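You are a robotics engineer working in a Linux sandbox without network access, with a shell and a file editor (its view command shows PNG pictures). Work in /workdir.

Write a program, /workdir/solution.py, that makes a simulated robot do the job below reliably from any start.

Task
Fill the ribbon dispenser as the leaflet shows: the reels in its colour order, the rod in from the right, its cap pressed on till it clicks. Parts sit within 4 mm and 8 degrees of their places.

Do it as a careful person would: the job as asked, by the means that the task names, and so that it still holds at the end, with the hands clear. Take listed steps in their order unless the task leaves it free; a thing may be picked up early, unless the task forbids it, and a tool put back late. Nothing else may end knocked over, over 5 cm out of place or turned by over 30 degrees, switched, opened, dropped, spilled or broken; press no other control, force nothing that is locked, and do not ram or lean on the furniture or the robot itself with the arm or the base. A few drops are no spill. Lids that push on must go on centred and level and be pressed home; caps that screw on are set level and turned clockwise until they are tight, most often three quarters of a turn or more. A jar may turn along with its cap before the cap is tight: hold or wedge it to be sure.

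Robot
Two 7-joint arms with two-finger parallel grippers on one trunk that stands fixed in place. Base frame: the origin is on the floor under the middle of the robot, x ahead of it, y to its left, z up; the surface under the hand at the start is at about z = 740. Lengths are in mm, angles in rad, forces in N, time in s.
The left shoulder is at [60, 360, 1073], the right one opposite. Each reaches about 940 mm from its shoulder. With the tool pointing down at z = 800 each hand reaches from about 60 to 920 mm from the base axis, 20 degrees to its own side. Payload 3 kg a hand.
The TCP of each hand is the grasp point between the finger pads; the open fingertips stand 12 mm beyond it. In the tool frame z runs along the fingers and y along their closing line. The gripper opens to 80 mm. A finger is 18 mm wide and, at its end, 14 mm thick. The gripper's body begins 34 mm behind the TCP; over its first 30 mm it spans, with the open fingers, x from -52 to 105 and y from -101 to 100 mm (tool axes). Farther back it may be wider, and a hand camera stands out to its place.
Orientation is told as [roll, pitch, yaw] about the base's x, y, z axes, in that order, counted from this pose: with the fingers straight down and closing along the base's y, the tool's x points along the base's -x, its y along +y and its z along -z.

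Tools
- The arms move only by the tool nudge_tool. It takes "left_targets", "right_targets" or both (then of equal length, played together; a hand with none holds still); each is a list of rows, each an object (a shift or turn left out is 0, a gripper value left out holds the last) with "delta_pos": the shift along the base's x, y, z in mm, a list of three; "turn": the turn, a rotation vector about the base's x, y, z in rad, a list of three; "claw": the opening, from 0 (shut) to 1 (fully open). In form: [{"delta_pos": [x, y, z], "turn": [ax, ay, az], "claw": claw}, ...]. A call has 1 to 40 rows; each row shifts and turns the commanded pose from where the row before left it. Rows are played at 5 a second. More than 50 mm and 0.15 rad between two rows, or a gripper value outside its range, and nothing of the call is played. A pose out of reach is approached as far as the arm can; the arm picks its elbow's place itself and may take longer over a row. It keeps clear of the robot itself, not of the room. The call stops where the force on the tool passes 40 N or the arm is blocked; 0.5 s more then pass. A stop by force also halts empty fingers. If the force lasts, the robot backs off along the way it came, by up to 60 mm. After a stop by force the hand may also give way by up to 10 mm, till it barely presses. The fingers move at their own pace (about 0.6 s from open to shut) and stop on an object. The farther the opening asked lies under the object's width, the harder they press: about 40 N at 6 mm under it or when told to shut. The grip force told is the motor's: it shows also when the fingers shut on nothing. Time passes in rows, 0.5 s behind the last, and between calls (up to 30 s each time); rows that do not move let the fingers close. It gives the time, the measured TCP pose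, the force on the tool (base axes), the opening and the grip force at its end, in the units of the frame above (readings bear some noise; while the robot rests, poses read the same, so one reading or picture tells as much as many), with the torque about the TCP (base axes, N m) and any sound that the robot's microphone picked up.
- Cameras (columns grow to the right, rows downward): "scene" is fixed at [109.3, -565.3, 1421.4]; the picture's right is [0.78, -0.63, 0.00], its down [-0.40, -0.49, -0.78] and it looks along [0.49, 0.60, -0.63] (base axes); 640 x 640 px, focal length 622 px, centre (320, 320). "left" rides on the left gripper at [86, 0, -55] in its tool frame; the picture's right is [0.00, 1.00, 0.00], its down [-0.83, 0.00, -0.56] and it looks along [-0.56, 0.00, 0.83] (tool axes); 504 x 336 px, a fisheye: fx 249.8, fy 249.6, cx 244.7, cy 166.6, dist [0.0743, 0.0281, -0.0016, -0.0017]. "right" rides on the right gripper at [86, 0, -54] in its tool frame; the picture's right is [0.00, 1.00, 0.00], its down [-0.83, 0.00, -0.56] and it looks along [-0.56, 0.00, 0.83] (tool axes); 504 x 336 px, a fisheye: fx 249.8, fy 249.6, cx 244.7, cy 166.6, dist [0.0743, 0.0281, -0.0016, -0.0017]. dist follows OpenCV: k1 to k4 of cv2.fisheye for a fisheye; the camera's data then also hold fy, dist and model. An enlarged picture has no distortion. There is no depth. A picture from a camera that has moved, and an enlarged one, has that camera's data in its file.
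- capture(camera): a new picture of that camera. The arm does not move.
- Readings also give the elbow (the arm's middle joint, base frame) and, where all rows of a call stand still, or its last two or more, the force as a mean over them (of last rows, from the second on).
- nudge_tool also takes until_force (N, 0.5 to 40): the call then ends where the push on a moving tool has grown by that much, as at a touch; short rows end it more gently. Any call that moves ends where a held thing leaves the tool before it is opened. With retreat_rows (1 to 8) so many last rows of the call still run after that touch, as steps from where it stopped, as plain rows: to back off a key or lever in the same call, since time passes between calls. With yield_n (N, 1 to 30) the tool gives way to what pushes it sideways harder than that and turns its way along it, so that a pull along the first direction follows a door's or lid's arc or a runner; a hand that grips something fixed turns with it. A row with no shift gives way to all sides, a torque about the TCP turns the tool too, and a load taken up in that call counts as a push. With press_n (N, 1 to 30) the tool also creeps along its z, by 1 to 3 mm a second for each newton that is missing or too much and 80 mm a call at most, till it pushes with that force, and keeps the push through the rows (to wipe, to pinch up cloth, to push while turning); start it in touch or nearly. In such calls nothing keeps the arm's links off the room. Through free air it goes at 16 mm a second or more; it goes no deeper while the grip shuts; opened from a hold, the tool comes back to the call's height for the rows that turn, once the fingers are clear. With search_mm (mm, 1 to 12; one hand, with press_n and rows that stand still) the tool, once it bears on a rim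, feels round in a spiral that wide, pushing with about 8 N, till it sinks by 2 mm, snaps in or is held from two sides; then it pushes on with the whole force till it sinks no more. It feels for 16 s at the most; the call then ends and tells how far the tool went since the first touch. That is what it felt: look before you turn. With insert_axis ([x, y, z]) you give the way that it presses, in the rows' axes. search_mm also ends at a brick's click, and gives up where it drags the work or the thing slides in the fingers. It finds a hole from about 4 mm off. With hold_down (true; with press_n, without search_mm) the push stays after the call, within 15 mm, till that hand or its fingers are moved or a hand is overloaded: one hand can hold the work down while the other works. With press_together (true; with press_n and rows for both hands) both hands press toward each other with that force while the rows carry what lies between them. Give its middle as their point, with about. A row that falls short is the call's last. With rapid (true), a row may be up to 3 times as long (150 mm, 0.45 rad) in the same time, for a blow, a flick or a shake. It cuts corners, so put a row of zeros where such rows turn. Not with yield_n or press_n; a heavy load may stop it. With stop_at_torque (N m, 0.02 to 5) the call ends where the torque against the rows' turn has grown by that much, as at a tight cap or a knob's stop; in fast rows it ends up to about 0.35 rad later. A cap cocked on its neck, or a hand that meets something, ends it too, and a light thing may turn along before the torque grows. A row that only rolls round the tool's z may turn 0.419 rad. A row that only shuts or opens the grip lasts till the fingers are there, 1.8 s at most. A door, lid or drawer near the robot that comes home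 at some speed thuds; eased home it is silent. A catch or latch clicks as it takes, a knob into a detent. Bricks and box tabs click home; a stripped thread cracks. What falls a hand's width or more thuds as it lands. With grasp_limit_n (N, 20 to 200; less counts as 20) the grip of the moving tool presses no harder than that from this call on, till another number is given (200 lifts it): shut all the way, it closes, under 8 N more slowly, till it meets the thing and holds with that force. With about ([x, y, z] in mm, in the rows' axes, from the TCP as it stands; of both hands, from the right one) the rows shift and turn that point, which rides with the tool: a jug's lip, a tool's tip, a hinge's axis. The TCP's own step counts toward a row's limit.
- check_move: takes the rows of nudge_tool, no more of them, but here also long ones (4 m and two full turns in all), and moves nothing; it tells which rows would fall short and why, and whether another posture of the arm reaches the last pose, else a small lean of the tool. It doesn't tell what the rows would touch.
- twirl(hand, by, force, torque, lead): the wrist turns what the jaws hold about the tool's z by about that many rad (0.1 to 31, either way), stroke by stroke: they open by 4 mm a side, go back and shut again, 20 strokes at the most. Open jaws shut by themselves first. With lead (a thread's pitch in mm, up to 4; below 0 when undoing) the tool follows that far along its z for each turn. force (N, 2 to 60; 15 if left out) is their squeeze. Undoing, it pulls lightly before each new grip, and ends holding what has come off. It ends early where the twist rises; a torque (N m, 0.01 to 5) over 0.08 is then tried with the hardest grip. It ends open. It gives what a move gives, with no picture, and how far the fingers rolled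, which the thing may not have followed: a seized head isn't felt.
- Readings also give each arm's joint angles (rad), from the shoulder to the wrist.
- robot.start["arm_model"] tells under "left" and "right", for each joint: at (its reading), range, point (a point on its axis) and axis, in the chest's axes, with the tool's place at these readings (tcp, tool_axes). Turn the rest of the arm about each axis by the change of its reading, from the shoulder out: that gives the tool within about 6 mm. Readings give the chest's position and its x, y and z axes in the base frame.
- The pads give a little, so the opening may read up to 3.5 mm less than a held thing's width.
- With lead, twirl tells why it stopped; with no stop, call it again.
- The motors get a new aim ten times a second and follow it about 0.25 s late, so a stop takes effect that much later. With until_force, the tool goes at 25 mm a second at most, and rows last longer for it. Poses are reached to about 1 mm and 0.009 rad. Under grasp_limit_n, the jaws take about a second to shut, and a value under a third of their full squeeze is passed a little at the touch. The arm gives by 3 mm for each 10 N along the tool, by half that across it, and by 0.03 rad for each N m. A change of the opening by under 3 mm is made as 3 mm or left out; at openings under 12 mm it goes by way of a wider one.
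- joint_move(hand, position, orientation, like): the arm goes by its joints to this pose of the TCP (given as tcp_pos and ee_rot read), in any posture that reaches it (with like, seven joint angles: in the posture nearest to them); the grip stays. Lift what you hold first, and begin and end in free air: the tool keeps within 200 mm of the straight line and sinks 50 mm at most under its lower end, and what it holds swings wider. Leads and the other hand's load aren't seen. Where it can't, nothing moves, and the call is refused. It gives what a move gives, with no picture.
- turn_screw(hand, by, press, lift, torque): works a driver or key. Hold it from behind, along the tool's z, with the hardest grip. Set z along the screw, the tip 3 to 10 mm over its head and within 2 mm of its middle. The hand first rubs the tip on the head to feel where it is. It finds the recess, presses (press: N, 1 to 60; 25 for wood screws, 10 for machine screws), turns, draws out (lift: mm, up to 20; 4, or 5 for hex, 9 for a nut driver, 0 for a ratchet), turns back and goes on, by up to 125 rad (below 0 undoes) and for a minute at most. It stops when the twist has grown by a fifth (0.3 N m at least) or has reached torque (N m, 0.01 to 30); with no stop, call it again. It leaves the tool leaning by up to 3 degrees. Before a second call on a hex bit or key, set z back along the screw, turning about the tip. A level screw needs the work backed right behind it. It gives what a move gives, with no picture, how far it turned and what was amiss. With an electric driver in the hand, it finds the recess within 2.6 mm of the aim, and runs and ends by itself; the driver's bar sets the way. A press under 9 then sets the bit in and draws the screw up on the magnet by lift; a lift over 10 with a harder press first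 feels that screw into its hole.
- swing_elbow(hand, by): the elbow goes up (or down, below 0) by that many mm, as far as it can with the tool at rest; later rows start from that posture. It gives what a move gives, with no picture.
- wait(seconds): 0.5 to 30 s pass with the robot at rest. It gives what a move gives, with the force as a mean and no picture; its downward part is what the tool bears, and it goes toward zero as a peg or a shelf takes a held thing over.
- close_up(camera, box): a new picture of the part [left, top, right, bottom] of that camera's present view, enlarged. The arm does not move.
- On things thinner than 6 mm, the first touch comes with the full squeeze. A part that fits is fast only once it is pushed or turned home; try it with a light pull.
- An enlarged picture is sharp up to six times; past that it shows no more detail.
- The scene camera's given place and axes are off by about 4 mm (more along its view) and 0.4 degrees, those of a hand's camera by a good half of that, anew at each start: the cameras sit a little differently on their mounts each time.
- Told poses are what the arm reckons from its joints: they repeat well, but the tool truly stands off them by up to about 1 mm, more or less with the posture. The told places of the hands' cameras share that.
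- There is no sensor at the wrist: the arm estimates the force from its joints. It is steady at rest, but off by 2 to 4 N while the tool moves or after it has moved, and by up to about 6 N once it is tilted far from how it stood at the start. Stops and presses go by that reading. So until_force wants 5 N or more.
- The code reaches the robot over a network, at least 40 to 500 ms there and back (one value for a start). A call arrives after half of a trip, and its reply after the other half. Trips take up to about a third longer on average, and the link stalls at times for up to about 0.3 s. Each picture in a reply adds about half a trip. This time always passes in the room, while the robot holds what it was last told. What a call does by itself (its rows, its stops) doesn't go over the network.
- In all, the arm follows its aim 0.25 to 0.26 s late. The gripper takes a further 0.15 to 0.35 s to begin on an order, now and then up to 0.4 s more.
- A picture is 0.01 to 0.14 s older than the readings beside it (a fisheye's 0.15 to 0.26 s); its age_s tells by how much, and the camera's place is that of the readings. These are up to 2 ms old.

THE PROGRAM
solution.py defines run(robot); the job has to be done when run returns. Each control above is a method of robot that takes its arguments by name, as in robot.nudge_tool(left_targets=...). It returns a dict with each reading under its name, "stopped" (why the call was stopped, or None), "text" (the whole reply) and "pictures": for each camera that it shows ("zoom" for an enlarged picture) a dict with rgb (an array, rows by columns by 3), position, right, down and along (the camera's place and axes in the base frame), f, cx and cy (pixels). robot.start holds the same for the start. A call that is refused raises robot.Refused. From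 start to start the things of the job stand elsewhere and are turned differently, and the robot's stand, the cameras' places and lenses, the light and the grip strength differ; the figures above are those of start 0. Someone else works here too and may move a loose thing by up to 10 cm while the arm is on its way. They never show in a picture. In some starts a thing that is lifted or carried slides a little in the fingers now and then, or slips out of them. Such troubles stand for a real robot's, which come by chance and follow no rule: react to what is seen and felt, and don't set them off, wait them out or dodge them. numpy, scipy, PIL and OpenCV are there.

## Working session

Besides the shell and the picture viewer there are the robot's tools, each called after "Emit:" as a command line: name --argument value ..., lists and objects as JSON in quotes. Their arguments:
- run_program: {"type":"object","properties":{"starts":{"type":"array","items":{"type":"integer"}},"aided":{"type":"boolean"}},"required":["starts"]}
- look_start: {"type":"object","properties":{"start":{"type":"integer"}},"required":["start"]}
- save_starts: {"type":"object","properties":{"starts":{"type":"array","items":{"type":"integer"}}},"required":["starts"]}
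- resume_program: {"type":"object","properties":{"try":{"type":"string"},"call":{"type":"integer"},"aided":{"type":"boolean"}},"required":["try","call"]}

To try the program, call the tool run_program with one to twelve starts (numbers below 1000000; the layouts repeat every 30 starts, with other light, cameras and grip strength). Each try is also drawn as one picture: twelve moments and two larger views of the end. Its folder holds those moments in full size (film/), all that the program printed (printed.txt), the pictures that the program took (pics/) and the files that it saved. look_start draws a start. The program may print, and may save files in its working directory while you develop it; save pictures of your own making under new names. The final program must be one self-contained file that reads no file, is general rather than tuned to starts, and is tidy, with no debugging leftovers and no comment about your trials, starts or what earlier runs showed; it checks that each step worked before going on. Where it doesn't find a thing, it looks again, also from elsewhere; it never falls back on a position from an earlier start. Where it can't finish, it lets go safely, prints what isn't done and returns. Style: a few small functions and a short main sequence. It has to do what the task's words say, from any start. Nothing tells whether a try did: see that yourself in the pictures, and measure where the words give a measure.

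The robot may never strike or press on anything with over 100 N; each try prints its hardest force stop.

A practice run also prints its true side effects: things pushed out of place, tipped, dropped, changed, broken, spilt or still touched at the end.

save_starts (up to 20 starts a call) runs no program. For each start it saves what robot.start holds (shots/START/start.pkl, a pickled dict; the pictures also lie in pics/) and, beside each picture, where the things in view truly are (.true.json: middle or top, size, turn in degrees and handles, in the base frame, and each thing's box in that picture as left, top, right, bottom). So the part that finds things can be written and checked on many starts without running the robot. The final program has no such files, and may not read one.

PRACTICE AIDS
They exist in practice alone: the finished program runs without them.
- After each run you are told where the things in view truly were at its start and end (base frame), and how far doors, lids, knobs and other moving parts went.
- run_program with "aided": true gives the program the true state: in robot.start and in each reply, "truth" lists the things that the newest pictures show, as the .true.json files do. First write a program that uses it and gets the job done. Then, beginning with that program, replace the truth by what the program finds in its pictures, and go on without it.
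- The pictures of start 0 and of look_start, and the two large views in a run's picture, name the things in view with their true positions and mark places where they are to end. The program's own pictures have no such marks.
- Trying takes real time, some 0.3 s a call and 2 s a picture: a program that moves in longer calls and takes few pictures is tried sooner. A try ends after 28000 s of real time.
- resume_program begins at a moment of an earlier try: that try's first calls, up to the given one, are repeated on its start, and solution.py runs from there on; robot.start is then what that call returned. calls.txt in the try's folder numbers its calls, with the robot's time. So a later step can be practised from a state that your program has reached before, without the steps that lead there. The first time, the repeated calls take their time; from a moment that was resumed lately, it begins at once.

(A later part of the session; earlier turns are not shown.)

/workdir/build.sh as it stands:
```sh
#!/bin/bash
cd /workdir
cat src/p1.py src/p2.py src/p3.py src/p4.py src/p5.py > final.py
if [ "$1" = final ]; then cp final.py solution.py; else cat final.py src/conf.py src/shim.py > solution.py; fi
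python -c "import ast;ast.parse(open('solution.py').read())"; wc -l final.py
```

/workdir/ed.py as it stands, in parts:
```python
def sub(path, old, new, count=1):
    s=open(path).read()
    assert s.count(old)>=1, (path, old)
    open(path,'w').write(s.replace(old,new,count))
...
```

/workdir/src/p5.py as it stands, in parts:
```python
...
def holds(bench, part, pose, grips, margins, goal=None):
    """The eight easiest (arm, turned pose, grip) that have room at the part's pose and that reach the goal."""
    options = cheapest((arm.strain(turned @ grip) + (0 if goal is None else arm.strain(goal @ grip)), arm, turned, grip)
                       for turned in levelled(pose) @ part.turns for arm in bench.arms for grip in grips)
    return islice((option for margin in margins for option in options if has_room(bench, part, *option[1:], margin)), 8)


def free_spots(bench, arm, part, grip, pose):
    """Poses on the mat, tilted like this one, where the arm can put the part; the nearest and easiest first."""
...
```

```bash
cd /workdir && cat src/p5.py src/shim.py
```

```text
# ---------------------------------------------------------------- taking and putting down

def hand_for(bench, part, pose, grip):
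    """The hand's pose for a grip on the part at this pose, raised if it would touch the ground, and its opening."""
    hand, gaps = levelled(pose) @ grip, np.minimum(79, part.width(grip) + np.array((16, 11, 6)))
    hand = frame(z=max(0, 1.3 + bench.sunk(hand_bodies(hand, gaps[0])))) @ hand
    return hand, next((gap for gap in gaps if clear(hand_bodies(hand, gap)[:2], bench.bodies(part), 1)), gaps[-1])


def above(hand):
    """The pose from which a hand comes down square to its closing line."""
    return nudged(hand, unit((0, 0, 1) - hand[2, 1] * hand[:3, 1]) * HOVER[2, 3])


def has_room(bench, part, pose, grip, margin):
    hand, gap = hand_for(bench, part, pose, grip)
    bodies = hand_bodies(hand, gap) + hand_bodies(hand, part.width(grip))[:2]
    return hand[2, 3] - (levelled(pose) @ grip)[2, 3] < 6.5 and clear(bodies, bench.bodies(part), margin)


def holds(bench, part, pose, grips, margins, goal=None):
    """The eight easiest (arm, turned pose, grip) that have room at the part's pose and that reach the goal."""
    options = cheapest((arm.strain(turned @ grip) + (0 if goal is None else arm.strain(goal @ grip)), arm, turned, grip)
                       for turned in levelled(pose) @ part.turns for arm in bench.arms for grip in grips)
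    return islice((option for margin in margins for option in options if has_room(bench, part, *option[1:], margin)), 8)


def free_spots(bench, arm, part, grip, pose):
    """Poses on the mat, tilted like this one, where the arm can put the part; the nearest and easiest first."""
    places = block(np.arange(300, 900, 20), np.arange(-500, 500, 20), (MAT_HEIGHT,))
    lie = nudged(pose, -np.r_[pose[:2, 3], carried(pose, part.shape.corners)[:, 2].min()])
    turns = [frame(yaw=yaw) @ lie for yaw in range(0, 360, 30)]
    spots = [nudged(turn, place) for place in places[bench.mat.distance(places) < -35] for turn in turns]
    for spot, in cheapest((arm.strain(spot @ grip) + norm((spot - part.pose)[:2, 3]) / 80, spot) for spot in spots):
        if (bench.mat.distance(carried(spot, part.shape.corners)).max() < -15
                and clear([(part.shape, spot)], bench.bodies(part), 20) and has_room(bench, part, spot, grip, 10)):
            yield spot


def ways(bench, part, goal, margins):
    """Holds on a part with where they take it: to the goal; else upright to a free spot; else there as it is."""
    for hold in holds(bench, part, part.pose, part.grips, margins, goal):
        yield *hold, goal
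    for arm, pose, grip in holds(bench, part, part.pose, part.tips, margins):
        spots = islice(free_spots(bench, arm, part, grip, frame()), 30)
        for spot in islice((spot for spot in spots if any(holds(bench, part, spot, part.grips, margins, goal))), 2):
            yield arm, pose, grip, spot
    for arm, pose, grip in holds(bench, part, part.pose, list(part.pinches()), margins):
        for spot in islice(free_spots(bench, arm, part, grip, pose), 2):
            yield arm, pose, grip, spot


def plan(bench, part, goal):
    """The arm, the grip and the end of the first way that is within reach; if need be, one that grazes things."""
    for arm, pose, grip, spot in chain(ways(bench, part, goal, (8, 1.5)), ways(bench, part, goal, (0, -1.5))):
        bench.use(arm)
        hand = hand_for(bench, part, pose, grip)[0]
        if arm.reaches(above(hand), hand, HOVER @ hand, HOVER @ spot @ grip, spot @ grip):
            part.place(pose)
            return arm, grip, spot
    part.place(part.pose, known=False)
    raise Mishap(f'there is no way to take the {part.name}')


def take(bench, arm, part, grip):
    """Looks at the part once more from above it, then feels down to it and grips it."""
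    planned, gap = hand_for(bench, part, part.pose, grip)
    bench.travel(arm, above(planned))
    arm.open(gap)
    there = bench.watch(arm, part)
    hand = hand_for(bench, part, part.pose, grip)[0]
    if not there or apart(FINGERS[0], hand, planned) > 10:
        raise Mishap(f'the {part.name} has moved')
    arm.aim(above(hand))
    if arm.feel(hand, 5) > 3:
        raise Mishap(f'the fingers met something on the way to the {part.name}')
    arm.aim(hand)
    arm.play([{'claw': 0}] + 3 * [STILL])
    if not max(1.5, part.width(grip) - 6) < arm.gap < part.width(grip) + 1.5:
        arm.open(gap)
        raise Mishap(f'the fingers missed the {part.name}')
    part.place(levelled(part.pose), arm)
    part.local[1, 3], arm.held, arm.held_gap = 0, part, arm.gap


def check_hold(bench, arm):
    """Measures how the part sits in the fingers now."""
    part, axes, fits = arm.held, arm.pose[:3, :3], []
    view = arm.look(carried(part.pose, part.shape.corners))
    for pitch in 0, 15, -15, 30, -30:
        start = nudged(part.pose, (0, 0, 0, 0, pitch, 0), axes)
        fits.append(refine(view, part.shape, part.tint, start, (4, .7, 4, 1, 6, 1), bench.bodies(part), axes))
        if fits[-1][1] > .65:
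            break
    pose, quality = max(fits, key=lambda fit: fit[1])
    if quality < .45:
        raise Mishap(f'the {part.name} does not sit in the fingers as it should')
    part.correct(pose)


def release(arm, pose, carrier=None):
    """Opens the fingers, leaving the part at this pose, and lifts them clear."""
    part, arm.held = arm.held, None
    part.place(pose, carrier)
    arm.open(min(80, arm.gap + 11))
    arm.move(HOVER @ arm.pose)


def put_down(bench, arm, spot):
    part, raised = arm.held, frame(z=20)
    bench.travel(arm, raised @ spot @ inv(part.local))
    check_hold(bench, arm)
    hand = spot @ inv(part.local)
    if bench.sunk(hand_bodies(hand, arm.gap)) > 2 or arm.strain(hand) == np.inf:
        raise Mishap(f'the {part.name} has turned in the fingers')
    arm.move(raised @ hand)
    arm.feel(frame(z=-5) @ hand, 1.5, 6)
    release(arm, spot)


# ---------------------------------------------------------------- putting in

def follow_box(bench, arm):
    """Measures the box with this arm's camera; tells how far it has moved since it was last seen."""
    box, last = bench.box, bench.box.pose
    if not bench.watch(arm, box):
        fits = bench.likenesses(arm.look(), box, 50, 150)
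        if not fits:
            raise Mishap('the dispenser is not where it was seen')
        box.place(fits[0][0])
    return apart(BOX, box.pose, last)


def hover_over(bench, arm, place):
    """Carries the part to above a place in the box's frame, and measures the box and the part there."""
    for _ in range(3):
        bench.travel(arm, HOVER @ bench.box.pose @ place @ inv(arm.held.local))
        if follow_box(bench, arm) < 8:
            return check_hold(bench, arm)
    raise Mishap('the dispenser does not stay in its place')


def lower_in(bench, arm, seat):
    """Lowers a divider or a reel as far as the fingers have room, and lets go."""
    part = arm.held
    bench.travel(arm, bench.box.pose @ frame(x=-85) @ HOVER @ seat @ inv(part.local))  # Not over the other parts.
    for _ in range(3):
        hover_over(bench, arm, seat)
        hand = bench.box.pose @ seat @ inv(part.local)
        arm.aim(HOVER @ hand, part.local[:3, 3])
        for _ in range(30):
            if not clear(hand_bodies(hand, arm.gap + 11), bench.bodies(part), 1.5):
                hand = frame(z=1) @ hand
        if arm.feel(hand, 2.5) < 3:
            release(arm, bench.box.pose @ seat, bench.box)
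            return arm.move(frame(y=-35) @ arm.pose)  # Seen edge-on, its depth would hardly show.
    raise Mishap(f'the {part.name} does not go in')


def back_out(bench, arm):
    """Draws a held rod or cap outward along the axle till it is clear of the box."""
    for _ in range(10):
        if arm.held in (bench.rod, bench.cap) and not clear([(arm.held.shape, arm.held.pose)], [(BOX, bench.box.pose)], 14):
            arm.feel(nudged(arm.pose, 20 * arm.side * bench.box.pose[:3, 1]), 4, 20)


def watch_rod(bench, watcher):
    """Measures the held rod's slope from the side."""
    rod = bench.rod
    view = watcher.look(carried(rod.pose, ROD.corners))
    pose, quality = refine(view, ROD, 'wood', rod.pose, (.2, .5, .7, 2, .1, .1), bench.bodies(rod), bench.box.pose[:3, :3])
    if quality > LIKELY:
        rod.correct(pose)


def thread_in(bench, arm, seat):
    """Pushes the rod in bit by bit while the other hand's camera watches it and the box, which a jam would shift."""
    rod, box, watcher = arm.held, bench.box, bench.other(arm)

    def hand_at(short):
        return box.pose @ seat @ frame(y=-short) @ inv(rod.local)

    back_out(bench, arm)
    hover_over(bench, arm, seat @ frame(y=-30))
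    bench.travel(arm, hand_at(185))
    bench.travel(watcher, box.pose @ frame(-140, -30, 125, tilt=-30))
    check_hold(bench, arm)
    goal = box.pose @ seat
    if follow_box(bench, watcher) > 5:
        raise Mishap('the dispenser has moved')
    rod.place(nudged(rod.pose, (box.pose @ seat - goal)[:3, 3]), arm)  # What the two arms' frames differ by.
    short, jams = 185, 0
    while short > -1:
        if short > 60:
            watch_rod(bench, watcher)
        arm.aim(hand_at(short), carried(rod.local, (0, min(171, short), 0)))
        short = max(-1, short - (15 if short > 160 else 22))
        stuck = arm.feel(hand_at(short), 3, 10) > 3
        if follow_box(bench, watcher) > 4 or stuck:
            jams += 1
            if jams > 3:
                raise Mishap('the rod does not go in')
            check_hold(bench, arm)
            short = 10 - (inv(box.pose @ seat) @ rod.pose)[1, 3]
    release(arm, box.pose @ seat, box)


def squeeze(bench, step):
    """Moves both hands along the rod toward each other."""
    shift = step / 3 * bench.box.pose[:3, 1]
    reply = bench.robot.nudge_tool(**{arm.name + '_targets': 3 * [{'delta_pos': (-arm.side * shift).tolist()}] + [STILL]
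                                      for arm in bench.arms})
    for arm in bench.arms:
        arm.read(reply)


def press_on(bench, arm, seat):
    """Presses the cap onto the rod's tip till it clicks, while the other hand holds the rod's head."""
    cap, box, backer, before = arm.held, bench.box, bench.other(arm), seat @ frame(y=20)
    hover_over(bench, arm, before)
    arm.move(box.pose @ before @ inv(cap.local))
    take(bench, backer, bench.rod, ROD_GRIP)
    try:
        for _ in range(3):
            follow_box(bench, arm)
            check_hold(bench, arm)
            arm.aim(box.pose @ before @ inv(cap.local), cap.local[:3, 3])
            idle, arm.clicked = arm.force, False
            arm.feel(box.pose @ seat @ frame(y=-8) @ inv(cap.local), 1.2)
            for _ in range(20):
                if not arm.clicked and (arm.force - idle) @ box.pose[:3, 1] < 28:
                    squeeze(bench, 1.5)
            for _ in range(20):
                if (arm.force - idle) @ box.pose[:3, 1] > 4:
                    squeeze(bench, -1.5)
            if arm.clicked:
                cap.fast = True
                return release(arm, box.pose @ seat, box)
            arm.feel(box.pose @ before @ inv(cap.local), 3, 15)
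    finally:
        if backer.held:
            release(backer, bench.rod.pose, box)
    raise Mishap('the cap does not click')


# ---------------------------------------------------------------- the job

def let_go(bench, arm):
    """Puts a held part down on a free spot of the mat, or failing that right under the hand."""
    part = arm.held
    try:
        back_out(bench, arm)
        for spot in islice(free_spots(bench, arm, part, inv(part.local), part.pose), 1):
            put_down(bench, arm, spot)
    except Mishap as mishap:
        print('While putting down:', mishap)
    if arm.held:
        arm.feel(frame(z=TABLE_HEIGHT - arm.pose[2, 3]) @ arm.pose, 3, 6)
        release(arm, part.pose)


def persist(bench, tries, step):
    """Repeats a step, with emptied hands, till it goes through without a mishap."""
    for left in reversed(range(tries)):
        try:
            return step()
        except (Mishap, bench.robot.Refused) as mishap:
            print('Mishap:', mishap)
            for arm in bench.arms:
                with suppress(Mishap, bench.robot.Refused):
                    if arm.held:
                        let_go(bench, arm)
            if not left:
                raise Mishap(mishap)


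def seated(bench, part, seat):
    """Looks for a part that has been handled, in doubt from all round; tells whether it is in its seat."""
    def misfit():
        error = inv(bench.box.pose @ seat) @ part.pose
        return norm(np.r_[error[:3, 3] / (5, 3.5, 3.5), error[(0, 2), 1] / .2])

    if part.carrier:
        bench.locate(bench.box)
    bench.locate(part)
    if 1 < misfit() < 3:
        bench.find_fallen(part)
    return misfit() < 1


def fit(bench, part, seat, put_in):
    """Brings a part to its seat in the box, first tipping it over or shifting it if it lies badly for that."""
    for _ in range(5):
        if part.handled and (part.fast or seated(bench, part, seat)):
            return part.place(part.pose, bench.box)
        part.handled = True
        goal = bench.box.pose @ seat
        arm, grip, spot = plan(bench, part, goal)
        take(bench, arm, part, grip)
        if spot is goal:
            put_in(bench, arm, seat)
        else:
            put_down(bench, arm, spot)
    raise Mishap(f'the {part.name} does not come to its place')


def run(robot):
    bench, left = Bench(robot), ['everything']
    try:
        order = persist(bench, 3, lambda: survey(bench))
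        dividers = sorted(bench.dividers, key=lambda divider: norm(divider.middle - bench.box.middle))
        jobs = [(divider, frame(-.5, y, 29.5), lower_in) for divider, y in zip(dividers, SLOTS)]
        jobs += [(bench.reels[colour], frame(y=y, z=AXLE), lower_in) for colour, y in zip(order, BAYS)]
        jobs += [(bench.rod, frame(y=-WALL - 9, z=AXLE), thread_in), (bench.cap, frame(y=WALL + 9, z=AXLE), press_on)]
        left = [job[0].name for job in jobs]
        for job in jobs:
            persist(bench, 6, lambda: fit(bench, *job))
            left.pop(0)
        print('The dispenser is filled:', ', '.join(order))
    except Mishap:
        print('Not done:', ', '.join(left))
    for arm in bench.arms:
        with suppress(Mishap, robot.Refused):
            arm.go_home()


# ======================= dev shim
import sys as _sys, time as _time, os as _os, pickle as _pk, builtins as _bi, traceback as _tb
np.set_printoptions(precision=1, suppress=True, linewidth=250)
_log = open('log.txt', 'w', buffering=1); _st = dict(t=0, truth=[], n=0, pic=0, bench=None); _t0 = _time.time()
def L(*a): _bi.print('[%d t%.0f cpu%.0f]' % (_st['n'], _st['t'], _time.process_time()), *a, file=_log)
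def print(*a): L('PRINT', *a); _bi.print(*a)
_moves = []; _rng = np.random.default_rng(int(_time.time() * 1e6) % 2**31)
class _R:
    def __init__(s, r): s.r = r; s.start = r.start; s.Refused = r.Refused
    def __getattr__(s, k):
        def f(**kw):
            b = _st['bench']
            if k == 'nudge_tool' and b and _st.get('travel'):
                for arm in b.arms:
                    p = arm.held; key = arm.name + '_targets'
                    if p and key in kw and not getattr(p, 'dropped', 0) and len(kw[key]) > 5 and _rng.random() < INJECT.get(p.name.split()[-1] + ('' if p.name[-4:] != 'reel' or arm.gap < 30 else 'flat'), 0):
                        p.dropped = 1; rows = kw[key]; i = _rng.integers(0, len(rows) - 3)
                        r = s.r.nudge_tool(**{key: rows[:i] + [dict(rows[i], claw=min(1, (arm.gap + 8) / 80))] + rows[i + 1:i + 3]}); _st['n'] += 1
                        L('INJECT', p.name, 'row', i, 'of', len(rows), 'hand in box frame', carried(inv(b.box.pose), r[arm.name + '_tcp_pos']), [l for l in r['text'].split('\n') if 'heard' in l])
                        kw = {key: [{'claw': 0}] + 4 * [STILL]}
            r = getattr(s.r, k)(**kw); _st['n'] += 1; _st['t'] = r.get('t', _st['t'])
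            for h in ('left', 'right'):
                if k == 'nudge_tool' and h + '_targets' in kw: _moves.append((_st['n'], h, kw[h + '_targets'], r[h + '_tcp_pos'], r[h + '_ee_rot'], r['stopped'], 'until_force' in kw, r[h + '_contact_force'], r[h + '_finger_gap'], r[h + '_elbow'], r[h + '_joint angles']))
            if k == 'joint_move': L('untwist', kw['hand'], [m[10] for m in _moves if m[1] == kw['hand']][-1], r[kw['hand'] + '_joint angles'], r['stopped'])
            if r.get('truth'): _st['truth'] = r['truth']
            if k in ('capture', 'close_up'): _st['pic'] = _st['n']
            x = [l for l in r['text'].split('\n') if any(w in l for w in ('heard', 'stopped', 'reach', 'short')) and 'every row is in reach' not in l]
            if x: L(k, [a for a in kw if 'targets' in a], ' | '.join(y[:110] for y in x), *[(h, r.get(h + '_tcp_pos'), r.get(h + '_contact_force'), r.get(h + '_finger_gap')) for h in ('left', 'right') if h + '_targets' in kw])
            return r
        return f
_NM = {BOX: 'ribbon dispenser', LEAFLET: 'ribbon dispenser leaflet', ROD: 'wooden rod', CAP: 'end cap', DIVIDER: 'divider', REEL: 'ribbon reel'}
def _err(shape, pose):
    c = carried(pose, shape.middle); T = [t for t in _st['truth'] if t['name'] == _NM[shape]]
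    if not T: return ''
    t = min(T, key=lambda t: norm(c - t['centre'])); return 'err %s (y%s t%s)' % (c - t['centre'], t['yaw'], t['tilt'])
_fits = []; _refine = refine; _saved = []
def refine(view, shape, tint, pose, spread, bodies=(), axes=np.eye(3)):
    p, q = _refine(view, shape, tint, pose, spread, bodies, axes); _fits.append((view, shape, tint, pose, p, q, spread, list(bodies), axes)); return p, q
def _report(tag):
    if not _fits: return
    view, shape, tint, p0, p, q, spread, bodies, axes = max(_fits, key=lambda f: f[5]); n = getattr(view, 'n', 0)
    L(tag, 'pic', n, _NM[shape].split()[-1], tint, 'q', ' '.join('%.2f' % f[5] for f in _fits[:1] + sorted(_fits[1:], key=lambda f: -f[5])[:3]), 'at', figures(p), 'moved %.1f' % apart(shape, p, p0), _err(shape, p))
    names = {id(v): k for k, v in globals().items() if isinstance(v, Shape)}; names.update({id(f): 'FINGERS[%d]' % k for k, f in enumerate(FINGERS)})
    _saved.append(dict(tag=tag, n=n, shape=names[id(shape)], tint=tint, p0=_fits[0][3], p=p, q=q, spread=_fits[0][6], axes=axes, mount=inv(view.told) @ view.camera, grey=view.grey0,
                       bodies=[(names[id(a)], b) for a, b in bodies], hand=[(names[id(a)], b) for a, b in view.bodies], truth=_st['truth']))
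    _fits.clear()
_look = Arm.look
def _look2(s, *a):
    _report('fit'); v = _look(s, *a); v.n = _st['pic']; v.grey0 = s.grey; return v
Arm.look = _look2
def _wrap(owner, name, before=None, after=None):
    f = owner[name] if isinstance(owner, dict) else getattr(owner, name)
    def g(*a, **k):
        if before: before(*a)
        try: r = f(*a, **k)
        except Mishap as m:
            _report(name); L('MISHAP in', name, m); raise
        if after: after(r, *a)
        return r
    owner.__setitem__(name, g) if isinstance(owner, dict) else setattr(owner, name, g)
G = globals()
_wrap(Bench, 'watch', after=lambda r, b, arm, part: _report('watch ' + arm.name + (' ok' if r else ' FAIL')))
_wrap(Bench, 'likenesses', after=lambda r, b, v, part, *a: (_report('search') if len(a) < 2 or a[1] > 30 else None))
_wrap(Bench, 'find_fallen', after=lambda r, b, part: (_fits.clear(), L('FALLEN', r, figures(inv(b.box.pose) @ part.pose), _err(part.shape, part.pose))))
_tumbles = tumbles; _cases = []
def tumbles(views, bodies, mat, shape, tint, near):
    names = {id(v): k for k, v in globals().items() if isinstance(v, Shape)}; names.update({id(f): 'FINGERS[%d]' % k for k, f in enumerate(FINGERS)})
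    _cases.append(dict(views=[dict(n=v.n, mount=inv(v.told) @ v.camera, grey=v.grey0, hand=[(names[id(a)], b) for a, b in v.bodies]) for v in views], bodies=[(names[id(a)], b) for a, b in bodies], shape=names[id(shape)], tint=tint, near=near, mat=mat.corners, truth=_st['truth']))
    _pk.dump(_cases, open('cases.pkl', 'wb'))
    return _tumbles(views, bodies, mat, shape, tint, near)
_wrap(Bench, 'locate', before=lambda b, part, *a: L('locate', part.name))
_wrap(Bench, '__init__', after=lambda r, b, *a: _st.update(bench=b))
_wrap(G, 'check_hold', after=lambda r, b, arm: (_report('hold'), L('  grip', figures(inv(arm.held.local)), 'gap', arm.gap)))
_wrap(G, 'calibrate', after=lambda r, b, arm: (_report('fit'), L('mount', arm.name, figures(arm.mount), 'grey', arm.grey, 'box', figures(b.box.pose))))
_wrap(G, 'read_order', after=lambda r, b: L('order', r))
_wrap(G, 'mat_in', after=lambda r, v: L('mat', r.corners[::2, :2].tolist()))
def _names():
    names = {id(v): k for k, v in globals().items() if isinstance(v, Shape)}; return names
_states = []
def _state(b, part, goal):
    _states.append(dict(n=_st['n'], parts=[(p.pose, p.known, p.carrier is b.box) for p in b.parts], part=b.parts.index(part), goal=goal, mat=b.mat.corners,
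        holders=[(_names()[id(a)], p) for a, p in b.holders], arms=[(a.pose, a.home, a.gap) for a in b.arms]))
    _pk.dump(_states, open('states.pkl', 'wb'))
_wrap(G, 'plan', before=_state, after=lambda r, b, part, goal: L('PLAN', part.name, r[0].name, 'hand', figures(hand_for(b, part, part.pose, r[1])[0]), 'to', figures(r[2] @ r[1]), 'final' if r[2] is goal else 'regrasp', 'w %.0f' % part.width(r[1])))
_wrap(G, 'take', after=lambda r, b, arm, part, grip: L('took', part.name, 'gap', arm.gap, figures(arm.pose)))
_wrap(G, 'release', before=lambda arm, *a: (_report('fit'), L('release', figures(arm.pose), 'F', arm.force)))
_wrap(G, 'fit', after=lambda r, b, part, seat, f: L('SEATED', part.name, figures(part.local), 'apart %.1f' % apart(part.shape, part.local, seat)))
_wrap(G, 'squeeze', after=lambda r, b, step: L('squeeze', step, *[(a.pose[:3, 3], a.force) for a in b.arms]))
_wrap(Arm, 'aim', after=lambda r, arm, hand, point=(0, 0, 0): L('  aim', carried(arm.pose, point) - carried(hand, point), figures(inv(hand) @ arm.pose)[3:]))
_wrap(Arm, 'feel', after=lambda r, arm, hand, *a: L('  feel left %.1f' % r, (arm.pose - hand)[:3, 3], 'F', arm.force))
_travel = Bench.travel
def _travel2(*a):
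    _st['travel'] = 1
    try: return _travel(*a)
    finally: _st['travel'] = 0
Bench.travel = _travel2
_fit0 = fit
def fit(bench, part, *a):
    if STOP and STOP in part.name: raise KeyboardInterrupt
    try: return _fit0(bench, part, *a)
    except Mishap as m:
        if 'cannot be found' in str(m) and QUICK: raise KeyboardInterrupt
        raise
_wrap(G, 'watch_rod', after=lambda r, *a: _report('rod'))
_run = run
def run(robot):
    try: _run(_R(robot))
    except KeyboardInterrupt: pass
    except BaseException:
        L(_tb.format_exc()); raise
    finally:
        L('END real %.0f' % (_time.time() - _t0)); _pk.dump(_moves, open('moves.pkl', 'wb')); _pk.dump(_saved, open('fits.pkl', 'wb'))
```

```bash
cd /workdir && cat t23.py ed.py ov.py
```

```text
import pickle,time
exec(open('/workdir/final.py').read())
np.set_printoptions(precision=1,suppress=True,linewidth=200)
class R: pass
def bench_for(s):
    r=R(); r.start=pickle.load(open(f'shots/{s}/start.pkl','rb')); return Bench(r)
def restore(run,k):
    st=pickle.load(open(f'runs/{run}/states.pkl','rb'))[k]; b=bench_for(0)
    for p,(pose,known,inbox) in zip(b.parts,st['parts']): p.place(pose,b.box if inbox else None,known)
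    b.mat=Shape([st['mat']],spacing=2000); b.holders=[(eval(a),p) for a,p in st['holders']]
    for a,(pose,home,gap) in zip(b.arms,st['arms']): a.pose,a.home,a.gap=pose,home,gap
    return b,b.parts[st['part']],st['goal']
def synth(bx,by,n_in=2):
    b=bench_for(0); b.box.place(frame(bx,by,748)); b.mat=Shape([block((bx-190,bx+110),(by-350,by+350),(0,2000))],spacing=2000)
    for a in b.arms: a.home[1,3]=by+400*a.side; a.pose=a.home
    for k,d in enumerate(b.dividers):
        p=frame(bx-125,by+154+42*k,771.5); b.holders.append((RAILS,p))
        d.place(b.box.pose@frame(y=SLOTS[k],z=29.5),b.box) if k<n_in else d.place(p)
    b.rod.place(frame(bx-125,by-280,764)); b.holders.append((STANDS,b.rod.pose))
    b.leaflet.place(frame(bx+170,by,740))
    return b
def show(b,part,goal,n=6):
    t=time.time(); k=0
    for arm,pose,grip,spot in islice(chain(ways(b,part,goal,(8,1.5)),ways(b,part,goal,(0,-1.5))),n):
        k+=1; print('  ',arm.name,figures(hand_for(b,part,pose,grip)[0]),'gap %.0f'%hand_for(b,part,pose,grip)[1],'w %.0f'%part.width(grip),'->','goal' if spot is goal else figures(spot))
    print(k,'ways, t %.1f'%(time.time()-t))
if __name__=='__main__':
    b=synth(711,26); part=b.dividers[2]; part.place(frame(609.5,87.1,751.2,-.3,-.2,90)); b.cap.place(frame(546,8,757,roll=90))
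    goal=b.box.pose@frame(y=SLOTS[2],z=29.5)
    show(b,part,goal)
    for n_in,y,yaw in (0,4,87),(0,15,90),(0,25,90),(1,-14,90),(2,-25,90):
        b=synth(560,75,n_in); part=b.dividers[n_in]; part.place(b.box.pose@frame(0,y,8,yaw,0,90)); print(n_in,y)
        show(b,part,b.box.pose@frame(y=SLOTS[n_in],z=29.5),2)
def sub(path, old, new, count=1):
    s=open(path).read()
    assert s.count(old)>=1, (path, old)
    open(path,'w').write(s.replace(old,new,count))
def cut(path, start, end, new):
    s=open(path).read(); a=s.index(start); b=s.index(end,a) if end else len(s)
    open(path,'w').write(s[:a]+new+s[b:])
"""ov.py RUN n n n ... : overlays of logged fits"""
import sys,pickle,glob,json
from dev import save,load
exec(open('/workdir/final.py').read())
np.set_printoptions(precision=2,suppress=True,linewidth=200)
def fits(run): return pickle.load(open(glob.glob(f'/workdir/runs/{run}/fits.pkl')[0],'rb'))
def picfile(run,n):
    d=glob.glob(f'/workdir/runs/{run}')[0]
    calls=[int(l.split()[0]) for l in open(d+'/calls.txt') if l.split()[-1] in('capture','close_up')]
    files=sorted((f for f in glob.glob(d+'/pics/*.png') if '/000_' not in f),key=lambda f:int(f.split('/')[-1].split('_')[0]))
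    return files[calls.index(n)]
def viewof(run,f):
    v=View(load(picfile(run,f['n'])),f['mount'],f['grey'],[(eval(a),b) for a,b in f['hand']]); return v
def bod(f): return [(eval(a),b) for a,b in f['bodies']]
def draw(view,shape,pose,bodies=(),k=1,tint='white'):
    im=cv2.resize(view.lens['rgb'],None,fx=k,fy=k,interpolation=cv2.INTER_CUBIC)
    e=Edges(view,shape,tint,pose,bodies)
    for u,o in zip((e.pixels+.5)*k-.5,e.outline): cv2.circle(im,tuple((u*16).astype(int)),16,(0,255,0) if o else (255,0,255),-1,cv2.LINE_AA,4)
    return im
if __name__=='__main__':
    run=sys.argv[1]; F=fits(run); ims=[]
    for n in map(int,sys.argv[2:]):
        ff=[f for f in F if f['n']==n]
        if not ff: ims.append(load(picfile(run,n))['rgb']); continue
        f=ff[-1]; im=draw(viewof(run,f),eval(f['shape']),f['p'],bod(f))
        cv2.putText(im,'%d %s %.2f'%(n,f['shape'],f['q']),(4,16),0,.55,(255,0,0),2); ims.append(im)
    save(ims,'/workdir/v/m.png',3)
```

```bash
cd /workdir && cat > e4.py <<'EOF'
from ed import *
sub('src/p5.py', """        for spot in islice(free_spots(bench, arm, part, grip, pose), 2):
            yield arm, pose, grip, spot
""", """        spots = list(islice(free_spots(bench, arm, part, grip, pose), 40))
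        roomy = (spot for spot in spots if any(holds(bench, part, spot, part.grips + part.tips, (8,))))
        for spot in islice(chain(roomy, spots), 2):
            yield arm, pose, grip, spot
""")
EOF
python e4.py && ./build.sh && time python t23.py
```

```text
1209 final.py
   left [609.5  87.1 761.3  -0.3  -0.   -0. ] gap 63 w 47 -> [580.   80.  750.  -30.3  -0.   90. ]
   left [609.5  87.1 761.3  -0.3  -0.   -0. ] gap 63 w 47 -> [600.   60.  750.  -30.3  -0.   90. ]
   left [609.5  87.1 761.3  -0.3  -0.    0. ] gap 63 w 47 -> [580.   80.  750.  149.7   0.  -90. ]
   left [609.5  87.1 761.3  -0.3  -0.    0. ] gap 63 w 47 -> [600.   60.  750.  149.7   0.  -90. ]
   left [582.4  87.2 763.2  -0.3 -15.    0. ] gap 63 w 47 -> [600.   60.  750.  149.7   0.  -90. ]
   left [582.4  87.2 763.2  -0.3 -15.    0. ] gap 63 w 47 -> [580.   80.  750.  149.7   0.  -90. ]
6 ways, t 1.3
0 4
   left [558.8  79.1 767.3  -3.   -0.   -0. ] gap 70 w 64 -> [460.  80. 750. -93.  -0. -90.]
   left [558.8  79.1 767.3  -3.   -0.   -0. ] gap 70 w 64 -> [460.  60. 750. -93.  -0. -90.]
2 ways, t 0.9
0 15
0 ways, t 0.7
0 25
0 ways, t 0.7
1 -14
0 ways, t 0.8
2 -25
0 ways, t 0.8
real	0m5.702s
user	0m5.849s
sys	0m0.052s
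```

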